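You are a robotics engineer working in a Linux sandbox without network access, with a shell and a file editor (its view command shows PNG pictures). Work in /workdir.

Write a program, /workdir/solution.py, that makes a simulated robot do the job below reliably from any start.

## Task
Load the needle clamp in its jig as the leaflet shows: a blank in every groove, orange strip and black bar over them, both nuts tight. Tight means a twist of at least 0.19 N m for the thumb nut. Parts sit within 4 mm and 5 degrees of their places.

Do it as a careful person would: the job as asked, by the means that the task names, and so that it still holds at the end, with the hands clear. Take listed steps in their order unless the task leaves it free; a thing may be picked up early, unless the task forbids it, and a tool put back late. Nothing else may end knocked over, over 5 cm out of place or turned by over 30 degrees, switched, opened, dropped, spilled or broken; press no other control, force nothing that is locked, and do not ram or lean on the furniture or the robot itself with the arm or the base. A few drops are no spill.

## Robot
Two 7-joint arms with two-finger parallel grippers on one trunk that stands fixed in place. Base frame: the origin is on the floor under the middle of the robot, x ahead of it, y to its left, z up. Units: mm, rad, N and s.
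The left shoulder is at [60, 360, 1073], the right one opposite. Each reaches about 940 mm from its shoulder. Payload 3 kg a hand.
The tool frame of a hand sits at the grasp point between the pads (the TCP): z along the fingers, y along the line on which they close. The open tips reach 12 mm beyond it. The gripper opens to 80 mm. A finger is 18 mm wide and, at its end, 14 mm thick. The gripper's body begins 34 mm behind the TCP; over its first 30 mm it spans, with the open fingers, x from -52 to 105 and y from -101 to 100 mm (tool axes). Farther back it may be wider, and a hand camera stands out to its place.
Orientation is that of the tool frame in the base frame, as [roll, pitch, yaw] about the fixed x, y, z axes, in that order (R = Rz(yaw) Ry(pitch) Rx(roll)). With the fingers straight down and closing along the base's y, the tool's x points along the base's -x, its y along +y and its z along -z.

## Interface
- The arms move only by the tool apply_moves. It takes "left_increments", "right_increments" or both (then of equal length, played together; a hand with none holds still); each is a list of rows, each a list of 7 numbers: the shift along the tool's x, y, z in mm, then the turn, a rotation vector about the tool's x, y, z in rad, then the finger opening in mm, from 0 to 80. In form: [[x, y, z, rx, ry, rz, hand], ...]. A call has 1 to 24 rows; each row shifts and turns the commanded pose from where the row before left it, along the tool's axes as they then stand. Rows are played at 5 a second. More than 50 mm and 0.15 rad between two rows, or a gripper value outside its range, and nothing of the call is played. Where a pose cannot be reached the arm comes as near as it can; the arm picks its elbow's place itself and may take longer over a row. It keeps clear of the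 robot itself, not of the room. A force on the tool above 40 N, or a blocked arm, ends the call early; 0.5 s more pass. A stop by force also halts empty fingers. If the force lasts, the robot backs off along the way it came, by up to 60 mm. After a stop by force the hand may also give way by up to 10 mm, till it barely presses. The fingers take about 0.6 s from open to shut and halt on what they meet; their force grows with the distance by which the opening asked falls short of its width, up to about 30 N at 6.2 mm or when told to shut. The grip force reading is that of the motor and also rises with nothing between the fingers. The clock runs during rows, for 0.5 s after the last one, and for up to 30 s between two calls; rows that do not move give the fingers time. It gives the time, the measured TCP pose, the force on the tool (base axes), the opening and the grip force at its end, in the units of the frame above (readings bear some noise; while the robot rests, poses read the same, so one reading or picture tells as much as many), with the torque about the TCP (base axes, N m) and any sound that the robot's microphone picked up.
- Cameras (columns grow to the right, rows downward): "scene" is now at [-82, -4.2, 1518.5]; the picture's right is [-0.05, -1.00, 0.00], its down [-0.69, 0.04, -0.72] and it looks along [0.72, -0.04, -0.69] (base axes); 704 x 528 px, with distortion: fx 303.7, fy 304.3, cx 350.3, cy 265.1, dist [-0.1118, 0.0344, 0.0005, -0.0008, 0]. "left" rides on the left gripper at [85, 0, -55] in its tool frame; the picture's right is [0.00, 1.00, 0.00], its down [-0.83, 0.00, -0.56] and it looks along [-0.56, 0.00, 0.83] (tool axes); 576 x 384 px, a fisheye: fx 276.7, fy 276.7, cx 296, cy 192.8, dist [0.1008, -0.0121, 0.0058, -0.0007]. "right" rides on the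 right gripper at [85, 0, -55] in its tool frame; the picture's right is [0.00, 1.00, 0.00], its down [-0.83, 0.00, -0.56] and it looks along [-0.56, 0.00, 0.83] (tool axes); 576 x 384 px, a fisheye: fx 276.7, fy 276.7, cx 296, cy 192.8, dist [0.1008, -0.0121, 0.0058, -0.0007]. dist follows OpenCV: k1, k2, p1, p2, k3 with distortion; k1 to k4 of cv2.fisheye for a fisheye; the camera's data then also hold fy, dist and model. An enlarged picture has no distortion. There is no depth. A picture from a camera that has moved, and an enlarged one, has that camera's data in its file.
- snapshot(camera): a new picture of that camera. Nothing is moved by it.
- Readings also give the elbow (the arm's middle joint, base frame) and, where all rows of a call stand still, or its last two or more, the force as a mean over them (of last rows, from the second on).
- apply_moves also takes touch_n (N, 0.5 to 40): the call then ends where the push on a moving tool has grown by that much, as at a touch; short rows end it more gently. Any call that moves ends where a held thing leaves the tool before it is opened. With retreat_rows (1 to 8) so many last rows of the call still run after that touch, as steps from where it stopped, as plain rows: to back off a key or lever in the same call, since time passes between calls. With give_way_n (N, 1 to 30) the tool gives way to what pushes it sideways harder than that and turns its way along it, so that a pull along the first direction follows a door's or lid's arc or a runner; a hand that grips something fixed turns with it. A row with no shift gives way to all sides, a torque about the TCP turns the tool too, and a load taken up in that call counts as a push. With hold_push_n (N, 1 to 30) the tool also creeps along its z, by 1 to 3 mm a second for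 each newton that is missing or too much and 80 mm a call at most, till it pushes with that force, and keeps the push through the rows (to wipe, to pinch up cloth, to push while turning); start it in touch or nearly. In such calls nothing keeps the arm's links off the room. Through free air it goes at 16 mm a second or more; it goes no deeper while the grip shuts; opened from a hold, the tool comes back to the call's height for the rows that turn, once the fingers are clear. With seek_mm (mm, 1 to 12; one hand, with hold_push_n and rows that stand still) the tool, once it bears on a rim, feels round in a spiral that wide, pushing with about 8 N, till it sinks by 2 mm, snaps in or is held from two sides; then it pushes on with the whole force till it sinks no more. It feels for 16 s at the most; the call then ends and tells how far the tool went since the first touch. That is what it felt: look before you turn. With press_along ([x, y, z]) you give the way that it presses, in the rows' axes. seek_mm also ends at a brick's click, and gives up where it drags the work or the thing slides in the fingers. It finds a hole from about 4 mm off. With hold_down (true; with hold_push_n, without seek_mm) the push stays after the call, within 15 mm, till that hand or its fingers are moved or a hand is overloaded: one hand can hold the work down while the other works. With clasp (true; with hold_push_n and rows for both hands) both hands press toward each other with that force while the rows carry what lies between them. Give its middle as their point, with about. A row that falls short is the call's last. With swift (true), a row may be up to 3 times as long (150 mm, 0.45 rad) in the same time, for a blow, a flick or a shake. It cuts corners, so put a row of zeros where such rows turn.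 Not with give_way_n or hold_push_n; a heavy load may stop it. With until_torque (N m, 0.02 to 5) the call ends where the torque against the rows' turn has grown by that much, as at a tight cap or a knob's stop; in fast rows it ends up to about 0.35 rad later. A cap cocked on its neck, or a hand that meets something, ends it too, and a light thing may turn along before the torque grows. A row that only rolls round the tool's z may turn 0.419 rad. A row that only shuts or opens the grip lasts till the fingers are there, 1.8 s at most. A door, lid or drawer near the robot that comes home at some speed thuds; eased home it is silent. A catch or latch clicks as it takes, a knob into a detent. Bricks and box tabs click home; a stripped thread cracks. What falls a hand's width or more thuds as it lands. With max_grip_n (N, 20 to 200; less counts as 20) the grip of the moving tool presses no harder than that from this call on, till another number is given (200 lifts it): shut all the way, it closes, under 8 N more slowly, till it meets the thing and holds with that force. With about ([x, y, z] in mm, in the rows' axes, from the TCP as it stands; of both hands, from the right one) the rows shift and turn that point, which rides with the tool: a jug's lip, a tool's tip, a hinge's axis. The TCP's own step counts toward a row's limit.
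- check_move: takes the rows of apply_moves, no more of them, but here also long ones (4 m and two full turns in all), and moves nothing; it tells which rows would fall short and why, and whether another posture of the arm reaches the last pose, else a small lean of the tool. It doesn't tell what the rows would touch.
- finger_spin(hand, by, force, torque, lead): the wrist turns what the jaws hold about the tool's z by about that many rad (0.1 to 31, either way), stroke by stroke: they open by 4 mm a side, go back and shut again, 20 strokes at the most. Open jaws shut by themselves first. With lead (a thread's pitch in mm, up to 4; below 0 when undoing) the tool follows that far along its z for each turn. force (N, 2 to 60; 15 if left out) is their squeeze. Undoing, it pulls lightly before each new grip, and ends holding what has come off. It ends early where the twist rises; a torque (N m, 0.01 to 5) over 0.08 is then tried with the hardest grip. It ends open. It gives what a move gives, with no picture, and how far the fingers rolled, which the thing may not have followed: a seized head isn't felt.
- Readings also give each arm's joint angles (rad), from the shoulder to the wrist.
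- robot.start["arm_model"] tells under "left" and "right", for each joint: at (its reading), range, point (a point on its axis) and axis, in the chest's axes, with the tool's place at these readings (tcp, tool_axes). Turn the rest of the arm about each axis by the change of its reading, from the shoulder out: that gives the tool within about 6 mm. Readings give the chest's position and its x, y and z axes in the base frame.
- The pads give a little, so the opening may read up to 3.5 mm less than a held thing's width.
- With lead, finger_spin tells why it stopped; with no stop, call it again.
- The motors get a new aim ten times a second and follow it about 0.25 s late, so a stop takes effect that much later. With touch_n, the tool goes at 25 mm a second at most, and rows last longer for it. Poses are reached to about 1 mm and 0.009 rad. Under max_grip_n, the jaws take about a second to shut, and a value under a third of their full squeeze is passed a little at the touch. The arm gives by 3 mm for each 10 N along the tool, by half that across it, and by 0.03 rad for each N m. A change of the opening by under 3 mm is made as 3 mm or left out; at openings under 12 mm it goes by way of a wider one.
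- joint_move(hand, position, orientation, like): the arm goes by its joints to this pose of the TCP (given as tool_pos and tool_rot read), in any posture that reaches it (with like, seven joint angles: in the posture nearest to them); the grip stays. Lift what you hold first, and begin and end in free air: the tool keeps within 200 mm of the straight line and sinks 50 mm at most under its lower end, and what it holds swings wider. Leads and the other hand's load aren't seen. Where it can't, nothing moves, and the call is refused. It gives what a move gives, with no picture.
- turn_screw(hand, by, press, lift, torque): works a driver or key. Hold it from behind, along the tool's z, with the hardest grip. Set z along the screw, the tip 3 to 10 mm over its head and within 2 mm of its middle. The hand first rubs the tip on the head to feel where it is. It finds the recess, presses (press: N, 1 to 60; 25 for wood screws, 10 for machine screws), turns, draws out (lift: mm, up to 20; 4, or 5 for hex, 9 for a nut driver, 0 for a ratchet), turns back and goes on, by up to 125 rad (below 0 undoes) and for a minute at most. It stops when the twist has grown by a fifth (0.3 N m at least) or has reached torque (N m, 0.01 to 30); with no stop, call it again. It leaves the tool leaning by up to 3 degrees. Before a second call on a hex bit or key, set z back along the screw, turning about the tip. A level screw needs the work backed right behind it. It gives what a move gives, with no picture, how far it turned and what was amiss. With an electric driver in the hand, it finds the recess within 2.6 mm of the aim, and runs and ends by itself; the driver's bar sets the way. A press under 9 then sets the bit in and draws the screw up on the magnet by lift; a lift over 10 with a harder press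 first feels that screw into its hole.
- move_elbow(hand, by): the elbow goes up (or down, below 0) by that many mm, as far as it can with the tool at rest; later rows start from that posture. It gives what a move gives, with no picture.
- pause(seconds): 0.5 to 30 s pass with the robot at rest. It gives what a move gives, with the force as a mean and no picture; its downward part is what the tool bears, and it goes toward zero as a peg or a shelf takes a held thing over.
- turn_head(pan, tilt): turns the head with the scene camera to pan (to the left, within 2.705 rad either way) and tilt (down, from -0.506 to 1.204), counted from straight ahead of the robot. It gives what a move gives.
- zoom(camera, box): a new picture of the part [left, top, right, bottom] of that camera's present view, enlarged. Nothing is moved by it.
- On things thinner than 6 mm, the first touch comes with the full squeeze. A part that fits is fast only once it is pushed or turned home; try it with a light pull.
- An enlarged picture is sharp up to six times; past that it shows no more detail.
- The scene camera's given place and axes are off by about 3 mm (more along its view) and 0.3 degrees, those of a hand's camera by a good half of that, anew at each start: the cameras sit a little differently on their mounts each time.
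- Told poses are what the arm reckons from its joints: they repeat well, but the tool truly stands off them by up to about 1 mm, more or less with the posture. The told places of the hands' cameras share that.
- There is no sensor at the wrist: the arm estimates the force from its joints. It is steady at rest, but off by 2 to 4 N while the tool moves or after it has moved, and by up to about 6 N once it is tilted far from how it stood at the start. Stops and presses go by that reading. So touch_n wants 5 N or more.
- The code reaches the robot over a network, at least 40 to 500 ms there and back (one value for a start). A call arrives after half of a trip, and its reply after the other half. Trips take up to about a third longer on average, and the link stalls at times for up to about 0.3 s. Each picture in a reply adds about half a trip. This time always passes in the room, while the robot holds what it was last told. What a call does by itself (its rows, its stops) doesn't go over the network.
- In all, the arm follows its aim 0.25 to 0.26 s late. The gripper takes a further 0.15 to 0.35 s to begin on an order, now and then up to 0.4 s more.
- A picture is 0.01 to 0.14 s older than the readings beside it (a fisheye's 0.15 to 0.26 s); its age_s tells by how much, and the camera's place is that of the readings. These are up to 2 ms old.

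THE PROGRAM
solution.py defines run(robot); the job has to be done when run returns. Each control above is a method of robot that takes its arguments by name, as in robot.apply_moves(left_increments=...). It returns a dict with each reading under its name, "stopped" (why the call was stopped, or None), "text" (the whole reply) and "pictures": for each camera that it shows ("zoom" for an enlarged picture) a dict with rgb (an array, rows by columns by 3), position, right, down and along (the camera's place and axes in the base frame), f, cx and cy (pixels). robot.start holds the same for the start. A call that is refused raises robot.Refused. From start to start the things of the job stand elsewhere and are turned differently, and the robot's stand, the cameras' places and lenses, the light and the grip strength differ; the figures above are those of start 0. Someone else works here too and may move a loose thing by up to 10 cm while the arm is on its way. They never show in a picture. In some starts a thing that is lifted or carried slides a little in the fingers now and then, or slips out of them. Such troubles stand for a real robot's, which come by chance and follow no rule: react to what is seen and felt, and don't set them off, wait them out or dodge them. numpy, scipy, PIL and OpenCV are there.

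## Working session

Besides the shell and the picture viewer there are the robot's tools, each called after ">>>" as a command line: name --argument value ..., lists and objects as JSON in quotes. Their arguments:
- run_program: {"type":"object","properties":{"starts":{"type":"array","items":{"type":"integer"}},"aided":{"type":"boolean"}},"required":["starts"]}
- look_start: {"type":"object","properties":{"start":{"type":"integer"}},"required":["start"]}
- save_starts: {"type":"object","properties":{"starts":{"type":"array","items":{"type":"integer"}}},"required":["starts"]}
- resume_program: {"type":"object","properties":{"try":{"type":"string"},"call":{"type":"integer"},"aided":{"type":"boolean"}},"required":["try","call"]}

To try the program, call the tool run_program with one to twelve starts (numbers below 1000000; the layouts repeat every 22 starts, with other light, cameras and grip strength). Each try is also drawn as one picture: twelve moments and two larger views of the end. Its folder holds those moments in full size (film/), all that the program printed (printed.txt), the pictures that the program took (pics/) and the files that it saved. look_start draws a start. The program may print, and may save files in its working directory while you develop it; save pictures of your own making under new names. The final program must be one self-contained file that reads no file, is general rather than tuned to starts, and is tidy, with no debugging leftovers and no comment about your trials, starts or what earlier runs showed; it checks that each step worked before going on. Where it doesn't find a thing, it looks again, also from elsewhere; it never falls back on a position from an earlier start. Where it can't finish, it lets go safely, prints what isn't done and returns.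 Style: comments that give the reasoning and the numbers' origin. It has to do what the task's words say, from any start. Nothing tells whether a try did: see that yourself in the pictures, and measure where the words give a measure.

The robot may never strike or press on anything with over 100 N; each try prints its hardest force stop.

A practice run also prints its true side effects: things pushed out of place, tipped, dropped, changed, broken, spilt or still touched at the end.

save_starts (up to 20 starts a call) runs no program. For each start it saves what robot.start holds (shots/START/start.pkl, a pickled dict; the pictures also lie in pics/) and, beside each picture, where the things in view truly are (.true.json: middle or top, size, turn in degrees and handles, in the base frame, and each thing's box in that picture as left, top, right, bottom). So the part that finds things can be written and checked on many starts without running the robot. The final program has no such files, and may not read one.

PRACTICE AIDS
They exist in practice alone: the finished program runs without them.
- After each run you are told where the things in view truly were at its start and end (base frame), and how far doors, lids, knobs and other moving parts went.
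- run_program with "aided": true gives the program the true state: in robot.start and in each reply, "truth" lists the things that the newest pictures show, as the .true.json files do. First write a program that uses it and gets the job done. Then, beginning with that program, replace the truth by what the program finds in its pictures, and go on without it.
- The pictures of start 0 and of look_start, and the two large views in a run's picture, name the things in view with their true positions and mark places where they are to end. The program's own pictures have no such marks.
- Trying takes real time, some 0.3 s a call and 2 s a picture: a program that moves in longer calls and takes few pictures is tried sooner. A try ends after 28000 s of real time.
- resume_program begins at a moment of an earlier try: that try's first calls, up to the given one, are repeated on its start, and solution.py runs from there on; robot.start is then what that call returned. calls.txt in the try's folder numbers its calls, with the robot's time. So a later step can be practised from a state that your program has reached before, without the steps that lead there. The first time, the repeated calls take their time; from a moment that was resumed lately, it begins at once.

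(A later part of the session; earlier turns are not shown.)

```bash
cd /workdir && sed -n 290,560p src/60_bench.py
```

```text
    def find_jig(self):
        """Find the jig, and with it the table's height, where the two cameras' sight lines meet."""
        views = [arm.look() for arm in (self.left, self.right)]
        table = self.table
        for _ in range(2):
            seen = [spot(view, JIG, table + PLATE, table, 1, {}) for view in views]
            if not all(seen):
                return False
            (a, b), (p, q) = [view.eye for view in views], [found[0][:3, 3] for found in seen]
            s, t = np.linalg.lstsq(np.stack([p - a, b - q], 1), b - a, rcond=None)[0]
            rough = placed(seen[1][0], (a + s * (p - a) + b + t * (q - b)) / 2)
            table = rough[2, 3] - PLATE
        views = [arm.look(bounds("jig", rough)) for arm in (self.left, self.right)]
        fits = []
        for T in (rough, rough @ shift(x=-75) @ turn(Z, np.pi)):  # its plate looks the same either way round
            T = search(views, JIG, T, grid_moves(x=(14, 2), y=(14, 2), z=(14, 2), rz=(0.06, 0.02)), 1.5)
            T = level(fit(views, JIG, T, [5, 5, 5, 0.004, 0.004, 0.03], 2.5)[0])
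            # At this range each camera is some 3 mm off, its own way; so each view judges the pose by itself.
            fits += [(T, refine([view], JIG, T, 6, rise=3.0)[1]) for view in views]
        T, share = max(fits, key=lambda found: found[1])
        if share > FOUND:
            self.jig, self.table = T, T[2, 3] - PLATE
        return share > FOUND

    def survey(self):
        for arm in (self.left, self.right):
            arm.calibrate()
        for y in (250, 150, 380):
            for arm in (self.left, self.right):
                self.park(arm, y)
            if self.find_jig():
                break
        else:
            raise Stuck("the jig is nowhere to be seen")
        # From afar the height comes out a few mm wrong; the jig's size in a close view gives it better.
        T, share = refine([self.overlook(self.right, apply(self.jig, (-37, 0, 0)))], JIG, self.jig, 8, rise=5.0)
        if share < FOUND:
            raise Mishap("the jig is not where it seemed to be")
        self.jig, self.table = level(T), T[2, 3] - PLATE
        self.park(self.right)
        # What is missed here is looked for again when its turn comes.
        self.find_in(self.left, self.left.look(), "pallet")
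        view = self.right.look()
        for name in ("jaw", "strip", "bar", "nut 0", "nut 1"):
            self.find_in(self.right, view, name)
        if {"strip", "bar"} <= self.loose.keys():  # they hide much of their rest, but tell where it is
            x, y = (self.loose["strip"] + self.loose["bar"])[:2, 3] / 2
            self.missing["rest"] = placed(level(self.loose["strip"]), (x, y, self.table))
        if self.find_in(self.right, view, "rest"):
            for name in ("strip", "bar"):  # and it tells how high they lie
                self.find_in(self.right, view, name)

    def pin_down(self, view, name, rough):
        """Fit a thing that was spotted here. Most likely it rests on what is known to be under it."""
        shape, fits = shape_of(name), []
        ground = Relief(self.table, {} if shape in (PALLET, REST) else self.things(name), -1)
        if shape is NUT and (name in self.missing or tilt(rough) > LEVEL):  # it may have fallen over
            return refine_nut(view, ground, apply(rough, Z * NUT_HEIGHT / 2))
        if shape is BLANK:
            T, share = refine_stray(view, Relief(self.table, self.things(name), 0), rough)
            known = [inv(K) @ T for other, K in self.things(name).items() if shape_of(other) is BLANK]
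            return T, 0 if any((np.abs(bounds(name, K)[:, :2]) < (120, 8)).all() for K in known) else share
        # The jaw's red stop, by which it is spotted, is 24.5 mm off its middle.
        for way in [rough, rough @ shift(x=49) @ turn(Z, np.pi)] if shape is JAW else [rough]:
            T = way
            for slack in (10, 4):
                T = ground.settle(name, T, view.eye)
                T, share = refine([view], shape, T, slack, rise=0 if tilt(T) < LEVEL else 3.0)
                fits.append((T, share))
            if shape.ends and share < SURE:
                # A pose that nothing known supports has to fit a tenth better to be believed.
                fits += [(T, share - 0.1) for T, share in (refine_long(view, shape, way), refine_long(view, shape, T))]
        return max(fits, key=lambda found: found[1])

    def find_in(self, arm, view, name):
        """Look for a loose thing all over a view, and take a closer look at each likely spot."""
        shape, others, fits = shape_of(name), self.things(name), [(None, FOUND)]
        # It lies on the table, on a carrier, or on the clamp.
        heights = [CARRIER, 0, 40] if shape in (STRIP, BAR) else [0, CARRIER, 40]
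        spots = (T for z in heights for T in spot(view, shape, self.table + z, self.table, 3, others))
        last = [self.missing[name]] if name in self.missing and shape is not BLANK else []
        for rough in itertools.chain(last, spots):
            around = box((-1, 1), (-1, 1), [0])[:, None] * (40 if shape is BLANK else 8)
            close = self.among(arm.look(bounds(name, rough) + around), others)
            T, share = self.pin_down(close, name, rough)
            if close.shows(apply(T, shape.edges(apply(inv(T), close.eye))[0])).mean() > 1 / 3:
                fits.append((T, share))
                if share > SURE:
                    break
        T, _ = max(fits, key=lambda found: found[1])
        if T is not None:
            self.note(name, T)
        return T is not None

    def find_over(self, place, name):
        """Look for a thing from above a place. If it shows off to the side, look once more from above it."""
        for _ in range(2):
            arm = self.arms_for(place)[0]
            view = self.overlook(arm, place)
            if not self.find_in(arm, view, name):
                break
            if norm((self.loose[name][:3, 3] - place)[:2]) < 40:
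                # Whatever has moved it may have moved its neighbours, too.
                for other, T in list(self.loose.items()):
                    if other != name and norm(T[:3, 3] - place) < 130:
                        self.missing[other] = T
                        self.find_in(arm, view, other)
                        self.missing.pop(other, None)
                return True
            self.missing[name] = self.loose.pop(name)
            place = self.missing[name][:3, 3]
        return False

    def find(self, name):
        """See to it that a loose thing's pose is known: look where it was last, then from afar
        with either hand, then over each part of the table."""
        if name in self.loose or name in self.missing and self.find_over(self.missing[name][:3, 3], name):
            return
        for arm in (self.right, self.left):
            self.park(arm)
        for arm, y in itertools.product((self.right, self.left), (330, 130)):
            self.park(arm, y)
            if self.find_in(arm, arm.look(), name):
                return
        for y, x in itertools.product((-300, 50, 400), (-190, 20)):
            if self.find_over(apply(self.jig, (x, y, 0)), name):
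                return
        raise Stuck(f"the {name} is nowhere to be seen")

    def lift_all(self, by):
        """Each posture of an arm has its own mm of error in height, which all things share."""
        self.table, self.jig = self.table + by, raised(self.jig, by)
        self.loose = {name: raised(T, by) for name, T in self.loose.items()}

    def look_again(self, view, name):
        """Fit a loose thing to a new picture: someone may have moved it."""
        shape, was = shape_of(name), self.loose[name]
        view = self.among(view, self.things(name))
        if shape is not NUT:
            T, share = refine([view], shape, was, 8, rise=2.5)
        elif tilt(was) < LEVEL:  # from afar, one that lies on its back looks much the same
            fits = [refine([view], NUT, lie, 8, rise=0) for lie in (was, was @ FLIPPED)]
            T, share = max(fits, key=lambda found: found[1])
        else:
            T, share = refine([view], NUT, was, 3, rise=2.0)
            sight = T[:3, 3] - view.eye  # a picture tells its distance poorly, so it keeps its height
            T = shift(*sight * (was - T)[2, 3] / sight[2]) @ T
        if tilt(was) > LEVEL and share < SURE:  # a thing that has fallen may be misjudged, or have rolled on
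            T, share = max((T, share), self.pin_down(view, name, was), key=lambda found: found[1])
        risen = T[2, 3] - was[2, 3]
        if share < (FOUND if abs(risen) < 4 else SURE):
            self.missing[name] = self.loose.pop(name)
            self.failed_looks[name] += 1
            raise Mishap(f"the {name} is not where it was")
        if max(tilt(was), tilt(T)) < LEVEL and abs(risen) < 4:
            self.lift_all(risen)
        self.note(name, T)

    def register(self, view):
        """Fit the jig, with the clamp as far as it is built, to this view."""
        whole = JIG
        for name in ("jaw", "strip", "bar"):
            if name in self.seated:
                whole = whole.joined(shape_of(name), self.seated[name])
        T, share = refine([self.among(view, self.loose)], whole, level(self.jig), 4, rise=3.0)
        if share < FOUND:
            raise Mishap("the jig doesn't show as it should")
        self.lift_all(T[2, 3] - self.jig[2, 3])
        self.jig = T

    # -- Picking up and putting down ----------------------------------------

    def clear_grasps(self, arm, grasps, opening, ends):
        """Those of the grasps that are in reach and clear at each end (the part's pose, a relief)."""
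        for G in grasps:
            if all(arm.reaches(T @ G) and arm.reaches(raised(T @ G, 40)) for T, _ in ends) and \
                    all(relief.gap(apply(T @ G, hand_cloud(opening))) > 0.4 for T, relief in ends):
                yield G

    def clear_grasp(self, *args):
        return next(self.clear_grasps(*args), None)

    def grab(self, arm, name, goal):
        """Feel down to this pose, shut the fingers, and check that they have the thing."""
        arm.move(raised(goal, 24))  # the tips are still over the tallest teeth
        self.missing[name] = self.loose.pop(name)  # if this fails, it has to be looked at anew
        if arm.feel(goal):
            # Up to 3 mm early it is the thing's support, which the tips mustn't press on as they shut.
            if arm.pose[2, 3] > goal[2, 3] + 3:
                raise Mishap(f"the fingers met something on their way to the {name}")
            arm.rise(0.6)
        arm.shut()
        # The pads give, so the reading may lie up to 3.5 mm under the width.
        if not max(width_of(name) - 4.5, 0.8) < arm.width < width_of(name) + 1.5:
            raise Mishap(f"the fingers didn't get the {name}")
        arm.load, arm.source = name, self.missing.pop(name)
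        arm.held = inv(arm.pose) @ arm.source
        arm.held[1, 3] = 0  # the fingers have centred it
        arm.rise(12, step=4)

    def take(self, arm, name, opening, plan):
        """Pick a loose thing up; `plan` gives the grasp for the way that it is known to lie, or None."""
        def goal():
            G = plan()
            if G is None:
                self.missing[name] = self.loose.pop(name)  # it may be misjudged, and is looked at anew
                raise Mishap(f"there is no room to take the {name}")
            return self.loose[name] @ G

        arm.opening, arm.closed = opening, False
        above = raised(goal(), 45)
        if shape_of(name).ends:
            # From 110 mm over its middle the camera just has both ends in view. After a failed look it goes higher.
            height = 110 + 20 * (self.failed_looks[name] % 3)
            higher = placed(above, self.loose[name][:3, 3] + height * Z), raised(above, 45)
            above = next(filter(arm.reaches, higher), above)
        self.travel(arm, above)
        self.look_again(arm.look(bounds(name, self.loose[name])), name)
        self.grab(arm, name, goal())

    def set_down(self, arm, T, above=10):
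        """Carry the load to this pose, lower it till it touches, and let go."""
        name, goal = arm.load, T @ inv(arm.held)
        self.travel(arm, raised(goal, above))
        arm.feel(raised(goal, -2))
        arm.move(raised(arm.pose, 0.6))  # still pressing, the tips would spring onto the table as they open
        self.loose[name] = T
        arm.open()
        arm.rise(45)

    def free_spot(self, name):
        """The place in front of the jig where a thing has most room around it, up to 45 mm."""
        bare = Relief(self.table, self.things(name))
        room = cv2.distanceTransform((bare.heights < self.table + 1).astype(np.uint8), cv2.DIST_L2, 5)
        spots = [flat((*apply(self.jig, (x, y, 0))[:2], self.table), heading(self.jig))
                 for y in (0, -65, 65, -130, 130, -195, 195, -260) for x in (-180, -225)]
        return max(spots, key=lambda T: min(room[bare.cells(apply(T, underside(name)))].min(), 45))

    def recover(self):
        """After a mishap: put back what is still held, note what was lost, and lift the hands clear."""
        for arm in (self.left, self.right):
            if arm.holds:
                # It may hang crooked, so it is lowered gently from higher up.
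                arm.rise(30)
                self.set_down(arm, arm.source, above=35)
            elif arm.load:
                self.missing[arm.load], arm.load = arm.pose @ arm.held, None
                arm.rise(40)
            elif arm.closed:
                # Shut on a thing that they don't count as held, they let go of it. Empty, they get clear first.
                if arm.width < 0.8:
                    arm.rise(30)
                arm.open()
            if arm.wound > 1.0:  # a joint move may sink by 50 mm, and swing the camera 110 mm under the TCP
                arm.rise(max(0, self.table + PLATE + STUD_TOP + 160 - arm.aim[2, 3]))
                arm.unwind()

    def persist(self, step, *args):
        """Do a step, and begin it anew after each mishap."""
        for _ in range(TRIES):
            try:
                self.recover()
                return step(*args)
            except (Mishap, self.robot.Refused) as mishap:
                trouble = str(mishap)
                print(f"Mishap: {trouble}.")
        raise Stuck(trouble)
```

```bash
cd /workdir && cat src/10_geometry.py src/50_arm.py
```

```text
"""Load the needle clamp in its jig, in the leaflet's order.

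The grooved jaw goes into the jig's pocket with its red stop at the back, a blank into each of
its ten grooves, the orange strip and then the black bar over its two studs, and a thumb nut
onto each stud, which is turned tight.

Things are spotted by their colour in the hands' cameras and placed by fitting their edges.
Each is looked at again just before it is taken, and in its place after it is let go. A step
that goes wrong raises Mishap and is begun anew from what the pictures then show.
"""

import collections
import copy
import functools
import itertools

import cv2
import numpy as np
from scipy.optimize import linprog
from scipy.spatial import ConvexHull
from scipy.spatial.transform import Rotation

# ---------------------------------------------------------------------------
# Geometry. A pose is a 4 x 4 matrix; lengths are mm, angles rad.
# ---------------------------------------------------------------------------

X, Y, Z = np.eye(3)
DEG = np.pi / 180
inv = np.linalg.inv
norm = np.linalg.norm


def unit(v):
    return v / np.maximum(norm(v, axis=-1, keepdims=True), 1e-9)


def pose(place=(0, 0, 0), turn=(0, 0, 0)):
    """The pose with this place and this rotation vector."""
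    T = np.eye(4)
    T[:3, :3] = Rotation.from_rotvec(np.asarray(turn, float)).as_matrix()
    T[:3, 3] = place
    return T


def shift(x=0.0, y=0.0, z=0.0):
    return pose((x, y, z))


def turn(axis, angle):
    return pose(turn=np.asarray(axis) * angle)


def apply(T, points):
    return np.asarray(points, float) @ T[:3, :3].T + T[:3, 3]


def rotvec(T):
    return Rotation.from_matrix(T[:3, :3]).as_rotvec()


def placed(T, place):
    """T's orientation at another place."""
    T = T.copy()
    T[:3, 3] = place
    return T


def heading(T):
    return np.arctan2(T[1, 0], T[0, 0])


def tilt(T):
    return np.arccos(np.clip(T[2, 2], -1, 1))


def flat(place, yaw=0.0):
    """The pose of a thing that lies level."""
    return pose(place, Z * yaw)


def level(T):
    return flat(T[:3, 3], heading(T))


def raised(T, by):
    return shift(z=by) @ T


def unrolled(T, up=Z):
    """T, rolled about its x axis till its z axis points up as far as it can."""
    return T @ turn(X, np.arctan2(-T[:3, 1] @ up, T[:3, 2] @ up))


def wrap(angle, period=2 * np.pi):
    return (angle + period / 2) % period - period / 2


def span(limit, step):
    """Steps from -limit to limit, zero among them."""
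    n = int(round(limit / step))
    return np.arange(-n, n + 1) * step


def box(xs, ys, zs):
    return np.array(list(itertools.product(xs, ys, zs)), float)


def drum(x, y, radius, zs):
    """The corners of an upright, twelve-sided cylinder."""
    return np.array([(x + radius * np.cos(a), y + radius * np.sin(a), z)
                     for a in np.arange(12) * np.pi / 6 for z in zs])


def planes(corners):
    """The faces of a convex solid, as rows (outward normal, offset)."""
    return np.unique(np.round(ConvexHull(corners).equations, 6), axis=0)


def hidden(eye, points, solids, margin):
    """Which points lie behind one of the solids, each grown by the margin."""
    rays = points - eye
    out = np.zeros(len(points), bool)
    for faces in solids:
        gap = faces[:, :3] @ eye + faces[:, 3] - margin
        rate = rays @ faces[:, :3].T
        at = -gap / np.where(np.abs(rate) < 1e-9, 1e-9, rate)
        enter = np.where(rate <= -1e-9, at, 0).max(1)
        leave = np.where(rate > -1e-9, at, 1).min(1)
        out |= np.maximum(enter, 0) < np.minimum(leave, 1)
    return out


# ---------------------------------------------------------------------------
# The arms.
# ---------------------------------------------------------------------------

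DOWN = turn(Y, np.pi)
MOUNT = placed(turn(Y, -34.2 * DEG) @ turn(Z, np.pi / 2), CAMERA)  # the camera, as the robot tells it
TOUCH = 7.0  # N: clear of the 2 to 4 N by which the force reading drifts


class Mishap(Exception):
    """A step went wrong and is worth another try; the text says what happened."""


class Stuck(Exception):
    """The job can't go on; the text says why."""


def pointing(place, yaw, lean=(0.0, 0.0)):
    """A hand's pose: fingers down, turned by yaw, the tips then leaning toward `lean` by its length.

    At yaw 0 the camera is on the robot's side and the fingers close along y.
    """
    return pose(place, (lean[1], -lean[0], 0)) @ turn(Z, yaw) @ DOWN


class Arm:
    def __init__(self, robot, side):
        self.robot, self.side, self.reply = robot, side, robot.start
        self.sign = 1 if side == "left" else -1
        self.shoulder = np.add(robot.start["chest position"], robot.start["arm_model"][side]["point"][0])
        self.opening, self.closed = 80.0, False  # how wide the fingers stand unless they are shut
        self.load = None  # the name of what they hold
        self.held = self.source = None  # its pose in the tool's frame, and the pose it was taken from
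        self.lens = robot.start["pictures"][side]
        # Readings and pictures disagree on the hand's place by a steady mm or so; the pictures count.
        self.offset = (View(self.lens).T @ inv(MOUNT))[:3, 3] - self.reply[side + "_tool_pos"]
        self.aim = self.pose  # the commanded pose, as far as it is known
        self.fix = np.eye(4)

    @property
    def pose(self):
        angles = Rotation.from_euler("xyz", self.reply[self.side + "_tool_rot"])
        return pose(self.reply[self.side + "_tool_pos"] + self.offset, angles.as_rotvec())

    @property
    def width(self):
        return self.reply[self.side + "_grip_width"]

    @property
    def wound(self):
        """How far the upper arm is rolled, or the forearm beyond the 1 rad that work takes.

        Trips close by the shoulder, or through a straight wrist, wind them up toward their stops.
        """
        angles = np.abs(self.reply[self.side + "_joint angles"])
        return max(angles[2], angles[4] - 1)

    @property
    def holds(self):
        """Whether the load is still there: without it the fingers shut. The thinnest, a blank, reads 1.7 mm."""
        return self.load is not None and self.width > width_of(self.load) / 4

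    def posture(self, T):
        """The pose's yaw, as the last joint has to get there, its lean, and how far it is within reach (mm).

        From the arm's model: the wrist lies 207 mm behind the TCP and 88 mm aside, toward the
        shoulder, and can be 719 mm from that. The last joint goes 164 degrees either way from
        a middle that lies 45 degrees off the arm's plane.
        """
        lean = unit(T[:2, 2]) * np.arccos(np.clip(-T[2, 2], -1, 1))
        upright = inv(pose(turn=(lean[1], -lean[0], 0)))
        x, y, z = apply(upright, T[:3, 3] - 207 * T[:3, 2] - self.shoulder)
        middle = np.arctan2(y, x) - self.sign * 45 * DEG
        roll = wrap(heading(upright @ T @ DOWN) - middle)
        spare = min(719 - np.hypot(np.hypot(x, y) - 88, z), 50 * (160 * DEG - abs(roll)))
        return middle + roll, lean, spare

    def reaches(self, T, spare=4.0):
        # Some mm are kept in hand for the corrections made by eye. A hand that leans further lies on the table.
        return T[2, 2] < -np.cos(55 * DEG) and self.posture(T)[2] > spare

    def path(self, start, goal, step):
        """Poses a row apart; the hand turns the way round that its last joint allows."""
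        (yaw0, lean0, _), (yaw1, lean1, _) = self.posture(start), self.posture(goal)
        way = goal[:3, 3] - start[:3, 3]
        n = int(max(norm(way) / step, (abs(yaw1 - yaw0) + norm(lean1 - lean0)) / 0.14)) + 1
        return [pointing(start[:3, 3] + t * way, yaw0 + t * (yaw1 - yaw0), lean0 + t * (lean1 - lean0))
                for t in np.arange(1, n + 1) / n]

    def play(self, poses, **options):
        """Play one row for each pose. True if they ended early, at a touch that was asked for."""
        steps = [inv(a) @ b for a, b in zip([self.aim] + poses, poses)]
        rows = [[*map(float, (*d[:3, 3], *rotvec(d), 0 if self.closed else self.opening))] for d in steps]
        self.reply = self.robot.apply_moves(**{self.side + "_increments": rows}, **options)
        stopped = self.reply["stopped"]
        # Friction leaves the hand half a mm off its aim, now this way, now that; so the
        # reading corrects the aim only by degrees, unless the rows were cut short.
        off = inv(poses[-1]) @ self.pose
        arrived = not stopped and norm(off[:3, 3]) < 5 and norm(rotvec(off)) < 0.05
        self.aim = poses[-1] @ pose(off[:3, 3] / 4, rotvec(off) / 4) if arrived else self.pose
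        if self.load and not self.holds:
            raise Mishap(f"the {self.load} slipped out of the {self.side} hand")
        if not (arrived or stopped and "touch_n" in options):
            raise Mishap(f"the {self.side} hand didn't get where it was sent ({stopped or 'it fell short'})")
        return not arrived

    def move(self, *goals, step=45.0, **options):
        """Go through these poses. True if that ended early, at a touch that was asked for."""
        poses = [self.aim]
        for goal in goals:
            # A still row at each corner, which the arm would cut otherwise.
            poses += self.path(poses[-1], goal, step) + [goal]
        return any(self.play(poses[i:i + 24], **options) for i in range(1, len(poses), 24))

    def feel(self, goal, force=TOUCH):
        """Go there slowly, and stop at a touch. True if there was one."""
        # At 7.5 mm a second the arm's lag takes it 2 mm further, which adds some 13 N at the worst.
        return self.move(goal, step=1.5, touch_n=force)

    def rise(self, by, step=45.0):
        self.move(raised(self.aim, by), step=step)

    def correct(self, goal):
        """Shift the aim by what the hand is off this pose."""
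        self.move(goal @ inv(self.pose) @ self.aim)

    def shut(self):
        self.closed = True
        self.play([self.aim])

    def open(self, opening=None):
        self.opening, self.closed, self.load = opening or self.opening, False, None
        self.play([self.aim])

    def spin(self, turns, force=15.0):
        """Turn the nut between the fingers, stroke by stroke, with this squeeze. True if it turned hard."""
        # The thread is M6, of 1 mm pitch. Short of 0.3 N m, the twist is lost in the reading's scatter.
        self.load = None
        self.reply = self.robot.finger_spin(hand=self.side, by=float(2 * np.pi * turns), lead=float(np.sign(turns)),
                                            force=force, torque=0.3)
        self.aim, self.closed = self.pose, False
        return bool(self.reply["stopped"])

    def twists(self, steps):
        """Roll the hand clockwise, 2 degrees at a time. Gives the torque against it after each step."""
        torques = []
        for _ in range(steps):
            self.play([self.aim @ turn(Z, 2 * DEG)])
            torques.append(self.reply[self.side + "_ft_torque"][2])
        return np.array(torques)

    def unwind(self):
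        """Set the arm's rolls back, with the hand where it is. It needs free air all round."""
        like = [0.0 if i % 2 == 0 else angle for i, angle in enumerate(self.reply[self.side + "_joint angles"])]
        self.reply = self.robot.joint_move(hand=self.side, position=self.reply[self.side + "_tool_pos"],
                                           orientation=self.reply[self.side + "_tool_rot"], like=like)
        self.aim = self.pose

    def view(self, picture):
        view = View(picture, self.fix)
        view.hand = view.T @ inv(MOUNT @ self.fix)
        view.screens.append((view.hand, [planes(c) for c in hand_corners(self.width)[:8]]))
        return view

    def look(self, points=None):
        """A picture from the hand's camera, enlarged around the points if some are given."""
        if points is not None:
            whole = View(self.lens)
            whole.T = self.pose @ MOUNT @ self.fix
            pixels = whole.project(np.reshape(points, (-1, 3)))
            # Enlarging shows more up to six times, which is a box of 96 px.
            half = np.clip(np.ptp(pixels, axis=0).max() / 2 + 8, 48, whole.size.min() / 2)
            middle = np.clip((pixels.min(0) + pixels.max(0)) / 2, half, whole.size - half)
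            if half < 150:
                corners = [int(c) for c in (*(middle - half), *(middle + half))]
                return self.view(self.robot.zoom(camera=self.side, box=corners)["pictures"]["zoom"])
        return self.view(self.robot.snapshot(camera=self.side)["pictures"][self.side])

    def calibrate(self):
        """Find how the camera really sits on the hand, from where the pads show in its picture."""
        picture = self.lens
        for opening in (60, 40, 80):
            view, pads = View(picture), pad_shape(self.width)
            told = view.T @ inv(MOUNT)
            seen = search([view], pads, told, grid_moves(x=(6, 0.5), y=(5, 0.5), z=(6, 0.5)), 0.3)
            seen, share = fit([view], pads, seen, [3, 3, 3, 0.003, 0.003, 0.003], 0.8)
            if share > 0.8:
                self.fix = inv(MOUNT) @ inv(seen) @ view.T
                return
            self.open(opening)
            picture = self.robot.snapshot(camera=self.side)["pictures"][self.side]
        raise Stuck(f"the {self.side} camera doesn't show the fingers")
```

```bash
cd /workdir && cat src/30_parts.py src/40_spot.py
```

```text
# ---------------------------------------------------------------------------
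# The parts, as measured in close-up pictures. Each has its origin in the middle
# of its underside, x across the clamp (away from the comb), y along it, z up.
# ---------------------------------------------------------------------------

SIDES = (-1, 1)
PITCH = 18.0
GROOVES = PITCH * (np.arange(10) - 4.5)
STUDS = np.array([[-9.0, -110.0], [-9.0, 110.0]])
STUD_TOP = 42.0
PLATE = 10.0  # thickness of the jig's plate
TABLE_DEPTH = (-275.0, 125.0)  # the jig is bolted down: the table's edge and the leaflet are this far from its pocket
BLANK_RADIUS, BLANK_END = 1.6, 59.8
BLANK_SEAT = np.array([-40.7, 0.0, 12.0 + BLANK_RADIUS])  # midway between the two end stops
STRIP_SEAT = 15.2  # height of the blanks' tops in the jaw
STRIP_THICK, BAR_THICK = 6.0, 10.0
STUD_OUT = STUD_TOP - STRIP_SEAT - STRIP_THICK - BAR_THICK  # how far a stud stands out of the bar
NUT_RADIUS, NUT_BOSS, NUT_HEIGHT = 12.9, 9.9, 13.0
NUT_BORE = 5.0  # a nut sinks this far over its stud before the thread meets it
CARRIER = 20.0  # the pallet and the rest hold their parts this high over the table


def teeth(xs, flank, crest):
    """Edges and solids of a row of V notches, whose floors lie 12 mm high."""
    lines, solids = [], []
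    for y, s in itertools.product(GROOVES, SIDES):
        foot, top = y + s * flank, y + s * crest
        lines += [[(x, top, 20) for x in xs], [(x, foot, 12) for x in xs]]
        lines += [[(x, foot, 12), (x, top, 20)] for x in xs]
    for y in np.append(GROOVES - PITCH / 2, 90):
        wide, narrow = (np.clip([y - PITCH / 2 + d, y + PITCH / 2 - d], -90, 90) for d in (flank, crest))
        solids.append(np.vstack([box(xs, wide, [12]), box(xs, narrow, [20])]))
    return lines, solids


def jig_shape():
    """The origin is the middle of the pocket's floor."""
    lines, solids = teeth((-101.9, -88.7), 1.35, 7.2)
    lines += [frame((-108.8, -104.75), (-90, 90), 20), frame((-119.3, 44.3), (-149.7, 149.7), 0),
              [(-108.8, -90, 0), (-108.8, 90, 0)]]
    solids += [box((-108.8, -104.75), (-90, 90), (0, 20)), box((-104.8, -88.7), (-90, 90), (0, 12)),
               box((-119.5, 44.5), (-150, 150), (-PLATE, 0))]
    for s in SIDES:
        for xs, ys in (((-36.2, -28.6), (97.6, 122)), ((28.6, 36.2), (97.6, 122)), ((-26.3, 26.3), (127.5, 137.2))):
            lines.append(frame(xs, s * np.array(ys), 8))
            solids.append(box(xs, s * np.array(ys), (0, 8)))
        solids += [drum(x, s * 135, 5, (0, 6)) for x in (-102, -57)]  # the heads of its bolts
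    return Shape(lines, solids, ends=89.9)


def jaw_shape():
    lines, solids = teeth((8.6, 21.4), 1.15, 7.4)
    lines += [frame((-26, 26), (-125, 125), 0), frame((23.4, 26), (-90, 90), 20)]
    solids += [box((-26, 26), (-125, 125), (0, 12)), box((23.4, 26), (-90, 90), (12, 20))]
    for y, s in itertools.product(GROOVES, SIDES):
        lines += [[(-26, y + s * half, z), (6, y + s * half, z)] for half, z in ((1.15, 12), (3.4, 15))]
    for y in np.append(GROOVES - PITCH / 2, 90):
        solids.append(box((-26, 6), np.clip([y - 5.6, y + 5.6], -90, 90), (12, 15)))
    rods = []
    for s, (x, y) in zip(SIDES, STUDS):
        lines += [[(-26, s * 90, 12), (-26, s * 125, 12), (26, s * 125, 12), (26, s * 90, 12)],
                  frame((-24, 6), (s * 94.2, s * 125), 15), [(23.4, s * 90, 12), (23.4, s * 90, 20)],
                  [(26, s * 90, 12), (26, s * 90, 20)]]
        solids += [box((-24, 6), (s * 94.2, s * 125), (12, 15)), drum(x, y, 2.9, (15, STUD_TOP - 1))]
        rods.append(((x, y, 16), (x, y, STUD_TOP - 1), 2.9))
        lines.append(ring(x, y, STUD_TOP, 2.05, 8))
    return Shape(lines, solids, rods, ends=89.9)


class Plank(Shape):
    """The strip or the bar: a 244 x 28 mm flat with a 7.5 mm hole for each stud.

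    On the jaw there are other edges all round it. Its own are told by their `tint`:
    the way that the colour changes from outside to inside.
    """

    def __init__(self, thick, half, tint):
        lines = [frame((-half, half), (-121.85, 121.85), z) for z in (0.15, thick - 0.15)]
        lines += [ring(0, y, z, 3.75) for y in STUDS[:, 1] for z in (0.15, thick)]
        super().__init__(lines, [box((-13.85, 13.85), (-121.85, 121.85), (0.15, thick - 0.15))], step=1.5, ends=89.9)
        self.thick, self.tint = thick, unit(np.array(tint))

    @staticmethod
    def from_hole(points):
        return (points - np.outer(np.sign(points[:, 1]), STUDS[1, 1] * Y)) * (1, 1, 0)

    def visible(self, eye, points):
        on_top = eye + (points - eye) * (self.thick - eye[2]) / (points[:, 2:] - eye[2])
        return super().visible(eye, points) | (norm(self.from_hole(on_top), axis=1) < 3.5)

    def could_be(self, view, points, rate, colour, change):
        inward = np.where(norm(self.from_hole(points), axis=1)[:, None] < 5, self.from_hole(points),
                          np.clip(points, -108 * Y, 108 * Y) - points * (1, 1, 0))
        change = change * np.sign((rate * inward).sum(1))[:, None, None]
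        # A sheen can make the black bar lighter than the dark jig, so dim edges pass either way.
        return (unit(change) @ self.tint > 0.25) | (colour.max(2) < 0.35 * view.bright) & (self.tint < 0).all()


class Nut(Shape):
    """A knurled wheel on a short boss, in which the hole is countersunk."""

    def __init__(self):
        lines = [ring(0, 0, NUT_HEIGHT - 0.5, NUT_RADIUS - 0.2, 48), ring(0, 0, 3.2, NUT_RADIUS - 0.1, 48),
                 ring(0, 0, 3, NUT_BOSS, 48), ring(0, 0, 0.1, NUT_BOSS, 48),
                 ring(0, 0, NUT_HEIGHT, 3.3), ring(0, 0, 0, 4.1)]
        solids = [drum(0, 0, NUT_RADIUS - 0.2, (3.2, NUT_HEIGHT - 0.5)), drum(0, 0, NUT_BOSS, (0, 4))]
        super().__init__(lines, solids, [((0, 0, 3.5), (0, 0, NUT_HEIGHT - 1), NUT_RADIUS)], step=1.0)

    def could_be(self, view, points, rate, colour, change):
        # Brass borders on most of its edges; only the shaded knurl looks grey. It is yellower than the strip.
        r, g, b = np.moveaxis(colour, 2, 0)
        return ((r > 1.5 * b + 3) & (g - b > 0.5 * (r - b))).any(1).mean() > 0.4


def blank_shape():
    """The origin is its centre; it lies along x."""
    r = BLANK_RADIUS
    a = np.linspace(0, 2 * np.pi, 13)
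    ends = [np.stack([np.full(13, BLANK_END * s), r * np.cos(a), r * np.sin(a)], 1) for s in SIDES]
    return Shape(ends, [np.vstack(ends)], [((-59, 0, 0), (59, 0, 0), r)], step=1.5)


def pallet_shape():
    lines, solids = [frame((-66, 66), (-100, 100), z) for z in (0.15, 6)], [box((-66, 66), (-100, 100), (0, 6))]
    for s in SIDES:
        xs = (38 * s, 46 * s)
        solids.append(box(xs, (-90, 90), (6, CARRIER)))
        for y in np.append(GROOVES - PITCH / 2, 90):
            ys = np.clip([y - 5.2, y + 5.2], -90, 90)
            lines.append(frame(xs, ys, 24))
            solids.append(box(xs, ys, (CARRIER, 24)))
    return Shape(lines, solids)


def rest_shape():
    rails = [((-55, 55), (70 * s, 80 * s)) for s in SIDES]
    return Shape([frame((-60, 60), (-90, 90), 6)] + [frame(*rail, CARRIER) for rail in rails],
                 [box((-60, 60), (-90, 90), (0, 6))] + [box(*rail, (6, CARRIER)) for rail in rails])


JIG, JAW, NUT, BLANK = jig_shape(), jaw_shape(), Nut(), blank_shape()
STRIP, BAR = Plank(STRIP_THICK, 14.05, (1, 0, -1)), Plank(BAR_THICK, 13.95, (-1, -1, -1))
PALLET, REST = pallet_shape(), rest_shape()
SHAPES = {"jig": JIG, "jaw": JAW, "strip": STRIP, "bar": BAR, "nut": NUT, "blank": BLANK,
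          "pallet": PALLET, "rest": REST}


def shape_of(name):
    """A thing's name begins with its kind."""
    return SHAPES[name.split()[0]]


def bounds(name, T=np.eye(4)):
    return apply(T, np.vstack(shape_of(name).corners))


def width_of(name):
    """The width at which the fingers take a part: its lesser one."""
    return np.ptp(bounds(name)[:, :2], axis=0).min()


# ---------------------------------------------------------------------------
# The hand, in its tool frame, as measured in pictures of it.
# ---------------------------------------------------------------------------

TIP, FINGER = 12.0, 14.5  # how far a finger reaches beyond the TCP, and how thick it is
CAMERA = np.array([85.0, 0.0, -55.0])


def pad_shape(opening):
    """The outlines of the two black pads, as the hand's own camera sees them."""
    outlines = ([(6.4, 0.3, 11.55), (6.4, 9, 11.55)],
                [(-8.4, 8, -5.35), (-8.4, 0, -5.35), (-8.7, 0, 1.1)],
                [(-8.85, 0, 5.75), (-8.6, 0, 8.8), (-6.75, 0, 11.05), (-2.2, 0, 12.15)],
                [(2.25, 0, 12.15), (6.4, 0, 11.55)],
                [(8.7, 9.4, -5.35), (8.7, 9.3, 7)],
                [(8.1, 8.2, -5.4), (-8.5, 8.2, -5.4)])
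    return Shape([(np.array(line) + Y * opening / 2) * (1, s, 1) for s in SIDES for line in outlines], [], step=0.8)


def hand_corners(opening):
    """The hand as convex solids: the fingers first, then the rest."""
    solids = []
    for s in SIDES:
        def across(*ys):
            return s * (opening / 2 + np.array(ys))
        solids.append(box((-9, 9), across(0, FINGER), (-5.5, TIP)))
        solids.append(np.vstack([box((-9, 9), across(8, 15), [-5.5]), box((-10.5, 10.5), across(18, 26), [-24])]))
        solids.append(box((-10.5, 10.5), across(10, 26), (-34, -24)))
    body = np.vstack([box((-17, 17), (-93, 93), [-34]), box((-21, 21), (-101, 101), [-42]),
                      box((-32, 32), (-104, 104), [-110])])
    camera = np.array([(x, y, z) for x, z in ((89, -47), (108, -68), (92, -84), (70, -60)) for y in (-14, 14)])
    stalk = np.array([(x, y, z) for x, z in ((80, -66), (80, -80), (25, -88), (25, -102)) for y in (-7, 7)])
    return solids + [body, box((-52, -26), (-17, 17), (-83, -42)), drum(0, 0, 46, (-100, -230)), camera, stalk]


# ---------------------------------------------------------------------------
# Spotting parts by colour, in a picture laid flat onto the table.
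# ---------------------------------------------------------------------------

AREA = np.array([[440.0, -660.0], [1000.0, 660.0]])  # the corners of what the arms reach


def table_grid(z, step):
    xs, ys = (np.arange(low, high, step) for low, high in AREA.T)
    return np.stack(np.meshgrid(xs, ys, [z], indexing="ij"), -1)[:, :, 0]


def colour_mask(view, colour, table):
    """Which pixels have this colour, judged against the grey of the table top."""
    pixels = view.project(table_grid(table, 10))
    seen = view.sample(pixels)[view.inside(pixels)]
    if len(seen) < 20:
        return np.zeros(view.rgb.shape[:2], np.float32)
    grey = seen[np.ptp(seen, axis=1) <= 0.35 * seen.max(1)]
    grey = grey if len(grey) >= 20 else seen
    white = np.median(grey[grey.sum(1) >= np.median(grey.sum(1))], axis=0)
    r, g, b = np.moveaxis(view.smooth / np.maximum(white, 1), 2, 0)
    warm = (r - b > 0.4 * r) & (r > 0.12)
    yellow = (g - b) / np.maximum(r - b, 1e-3)  # 0 for red, 1 for yellow
    blue = (b - r > 0.35 * b) & (b > g) & (b > 0.15)
    brightest = np.maximum(np.maximum(r, g), b)
    # Bare steel has no colour of its own. It outshines a dark ground, and is lighter or darker than the table.
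    around = cv2.medianBlur(view.smooth[..., 1].astype(np.uint8), 13) / white[1]
    return {"thin": (np.where(around < 0.6, g - around, np.abs(g - around)) > 0.03 + 0.12 * around) & ~blue,
            "red": warm & (yellow < 0.17),
            "orange": warm & (yellow > 0.2) & (yellow < 0.54),
            "brass": warm & (yellow > 0.54) & (yellow < 1.0),
            "blue": blue,
            "dark": (brightest < 0.6) & ~blue & ~warm,
            "black": (brightest < 0.27) & ~blue & ~warm}[colour].astype(np.float32)


# For each shape: its colour, the height at which that shows, the patch that has
# it (x from, x to, half the length), and a patch inside it that hasn't.
LOOKS = {
    JIG: ("dark", 0, (-119.5, 44.5, 150), (-109, -85, 90)),
    JAW: ("red", 18, (22, 27, 90), None),
    STRIP: ("orange", 4, (-15, 15, 122), None),
    BAR: ("black", 6, (-15, 15, 122), None),
    NUT: ("brass", 8, (-11, 11, 11), None),
    BLANK: ("thin", 0, (-60, 60, 1.6), None),
    PALLET: ("blue", 6, (-66, 66, 100), None),
    REST: ("blue", 6, (-60, 60, 90), None),
}


def paint_out(mask, view, colour, things):
    """Clear the mask where these things account for it: any edge is thin, too."""
    for name, T in things.items():
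        shape = shape_of(name)
        if colour == "thin":
            for pixel in np.rint(view.project(apply(T, shape.edges(apply(inv(T), view.eye))[0]))):
                cv2.circle(mask, (int(pixel[0]), int(pixel[1])), 2 if shape is BLANK else 4, 0, -1)
        elif colour == LOOKS[shape][0]:
            cv2.fillConvexPoly(mask, cv2.convexHull(np.rint(view.project(bounds(name, T))).astype(np.int32)), 0)
    return mask


def spot(view, shape, z, table, count, known):
    """Rough poses at height z where the shape's colour patch shows, apart from the known things; the best first."""
    colour, height, patch, gap = LOOKS[shape]
    step = 2.0
    mask = paint_out(colour_mask(view, colour, table), view, colour, known)
    grid = table_grid(z + height, step / 2)
    pixels = view.project(grid).astype(np.float32)
    mask = cv2.remap(mask, pixels, None, cv2.INTER_LINEAR) * view.inside(pixels)
    if shape is BLANK:  # the table's edge, its legs and the leaflet's foot look much like one
        behind = view.eye + (grid - view.eye) * (table - view.eye[2]) / (z - view.eye[2])
        x = apply(inv(known["jig"]), behind)[..., 0]
        mask *= (x > TABLE_DEPTH[0] + 15) & (x < TABLE_DEPTH[1] - 15)
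    mask = cv2.resize(mask, None, fx=0.5, fy=0.5, interpolation=cv2.INTER_AREA)

    reach = span(np.hypot(max(-patch[0], patch[1]), patch[2]) + 12, step)
    u, v = np.meshgrid(reach, reach, indexing="ij")
    half_turn = patch[0] == -patch[1]
    yaws = [0.0] if shape is NUT else np.arange(-90, 90 if half_turn else 270, 2 if shape in (JAW, BLANK) else 4) * DEG
    best, best_yaw = np.full(mask.shape, -1, np.float32), np.zeros(mask.shape)
    for yaw in yaws:
        x, y = u * np.cos(yaw) + v * np.sin(yaw), v * np.cos(yaw) - u * np.sin(yaw)

        def within(low, high, half, grow=0):
            return (x >= low - grow) & (x <= high + grow) & (np.abs(y) <= half + grow)

        core, rim = within(*patch), within(*patch, 12) & ~within(*patch, 5)
        kernel = core / core.sum() - rim / rim.sum()
        if gap:
            kernel -= 0.2 * within(*gap) / within(*gap).sum()
        score = cv2.filter2D(mask, -1, kernel.astype(np.float32), borderType=cv2.BORDER_CONSTANT)
        best_yaw[score > best] = yaw
        best = np.maximum(best, score)

    # A patch that lies half on the thing gets nearly half of its score.
    found, least = [], max(0.2, best.max() / 2)
    for _ in range(count):
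        i, j = np.unravel_index(np.argmax(best), best.shape)
        if best[i, j] < least:
            break
        found.append(flat((*(AREA[0] + step * np.array([i, j]) + 0.5), z), best_yaw[i, j]))
        around = apply(found[-1], box((patch[0] - 12, patch[1] + 12), (-patch[2] - 12, patch[2] + 12), [0]))
        cv2.fillConvexPoly(best, cv2.convexHull(((around[:, :2] - AREA[0])[:, ::-1] / step).astype(np.int32)), -1)
    return found
```

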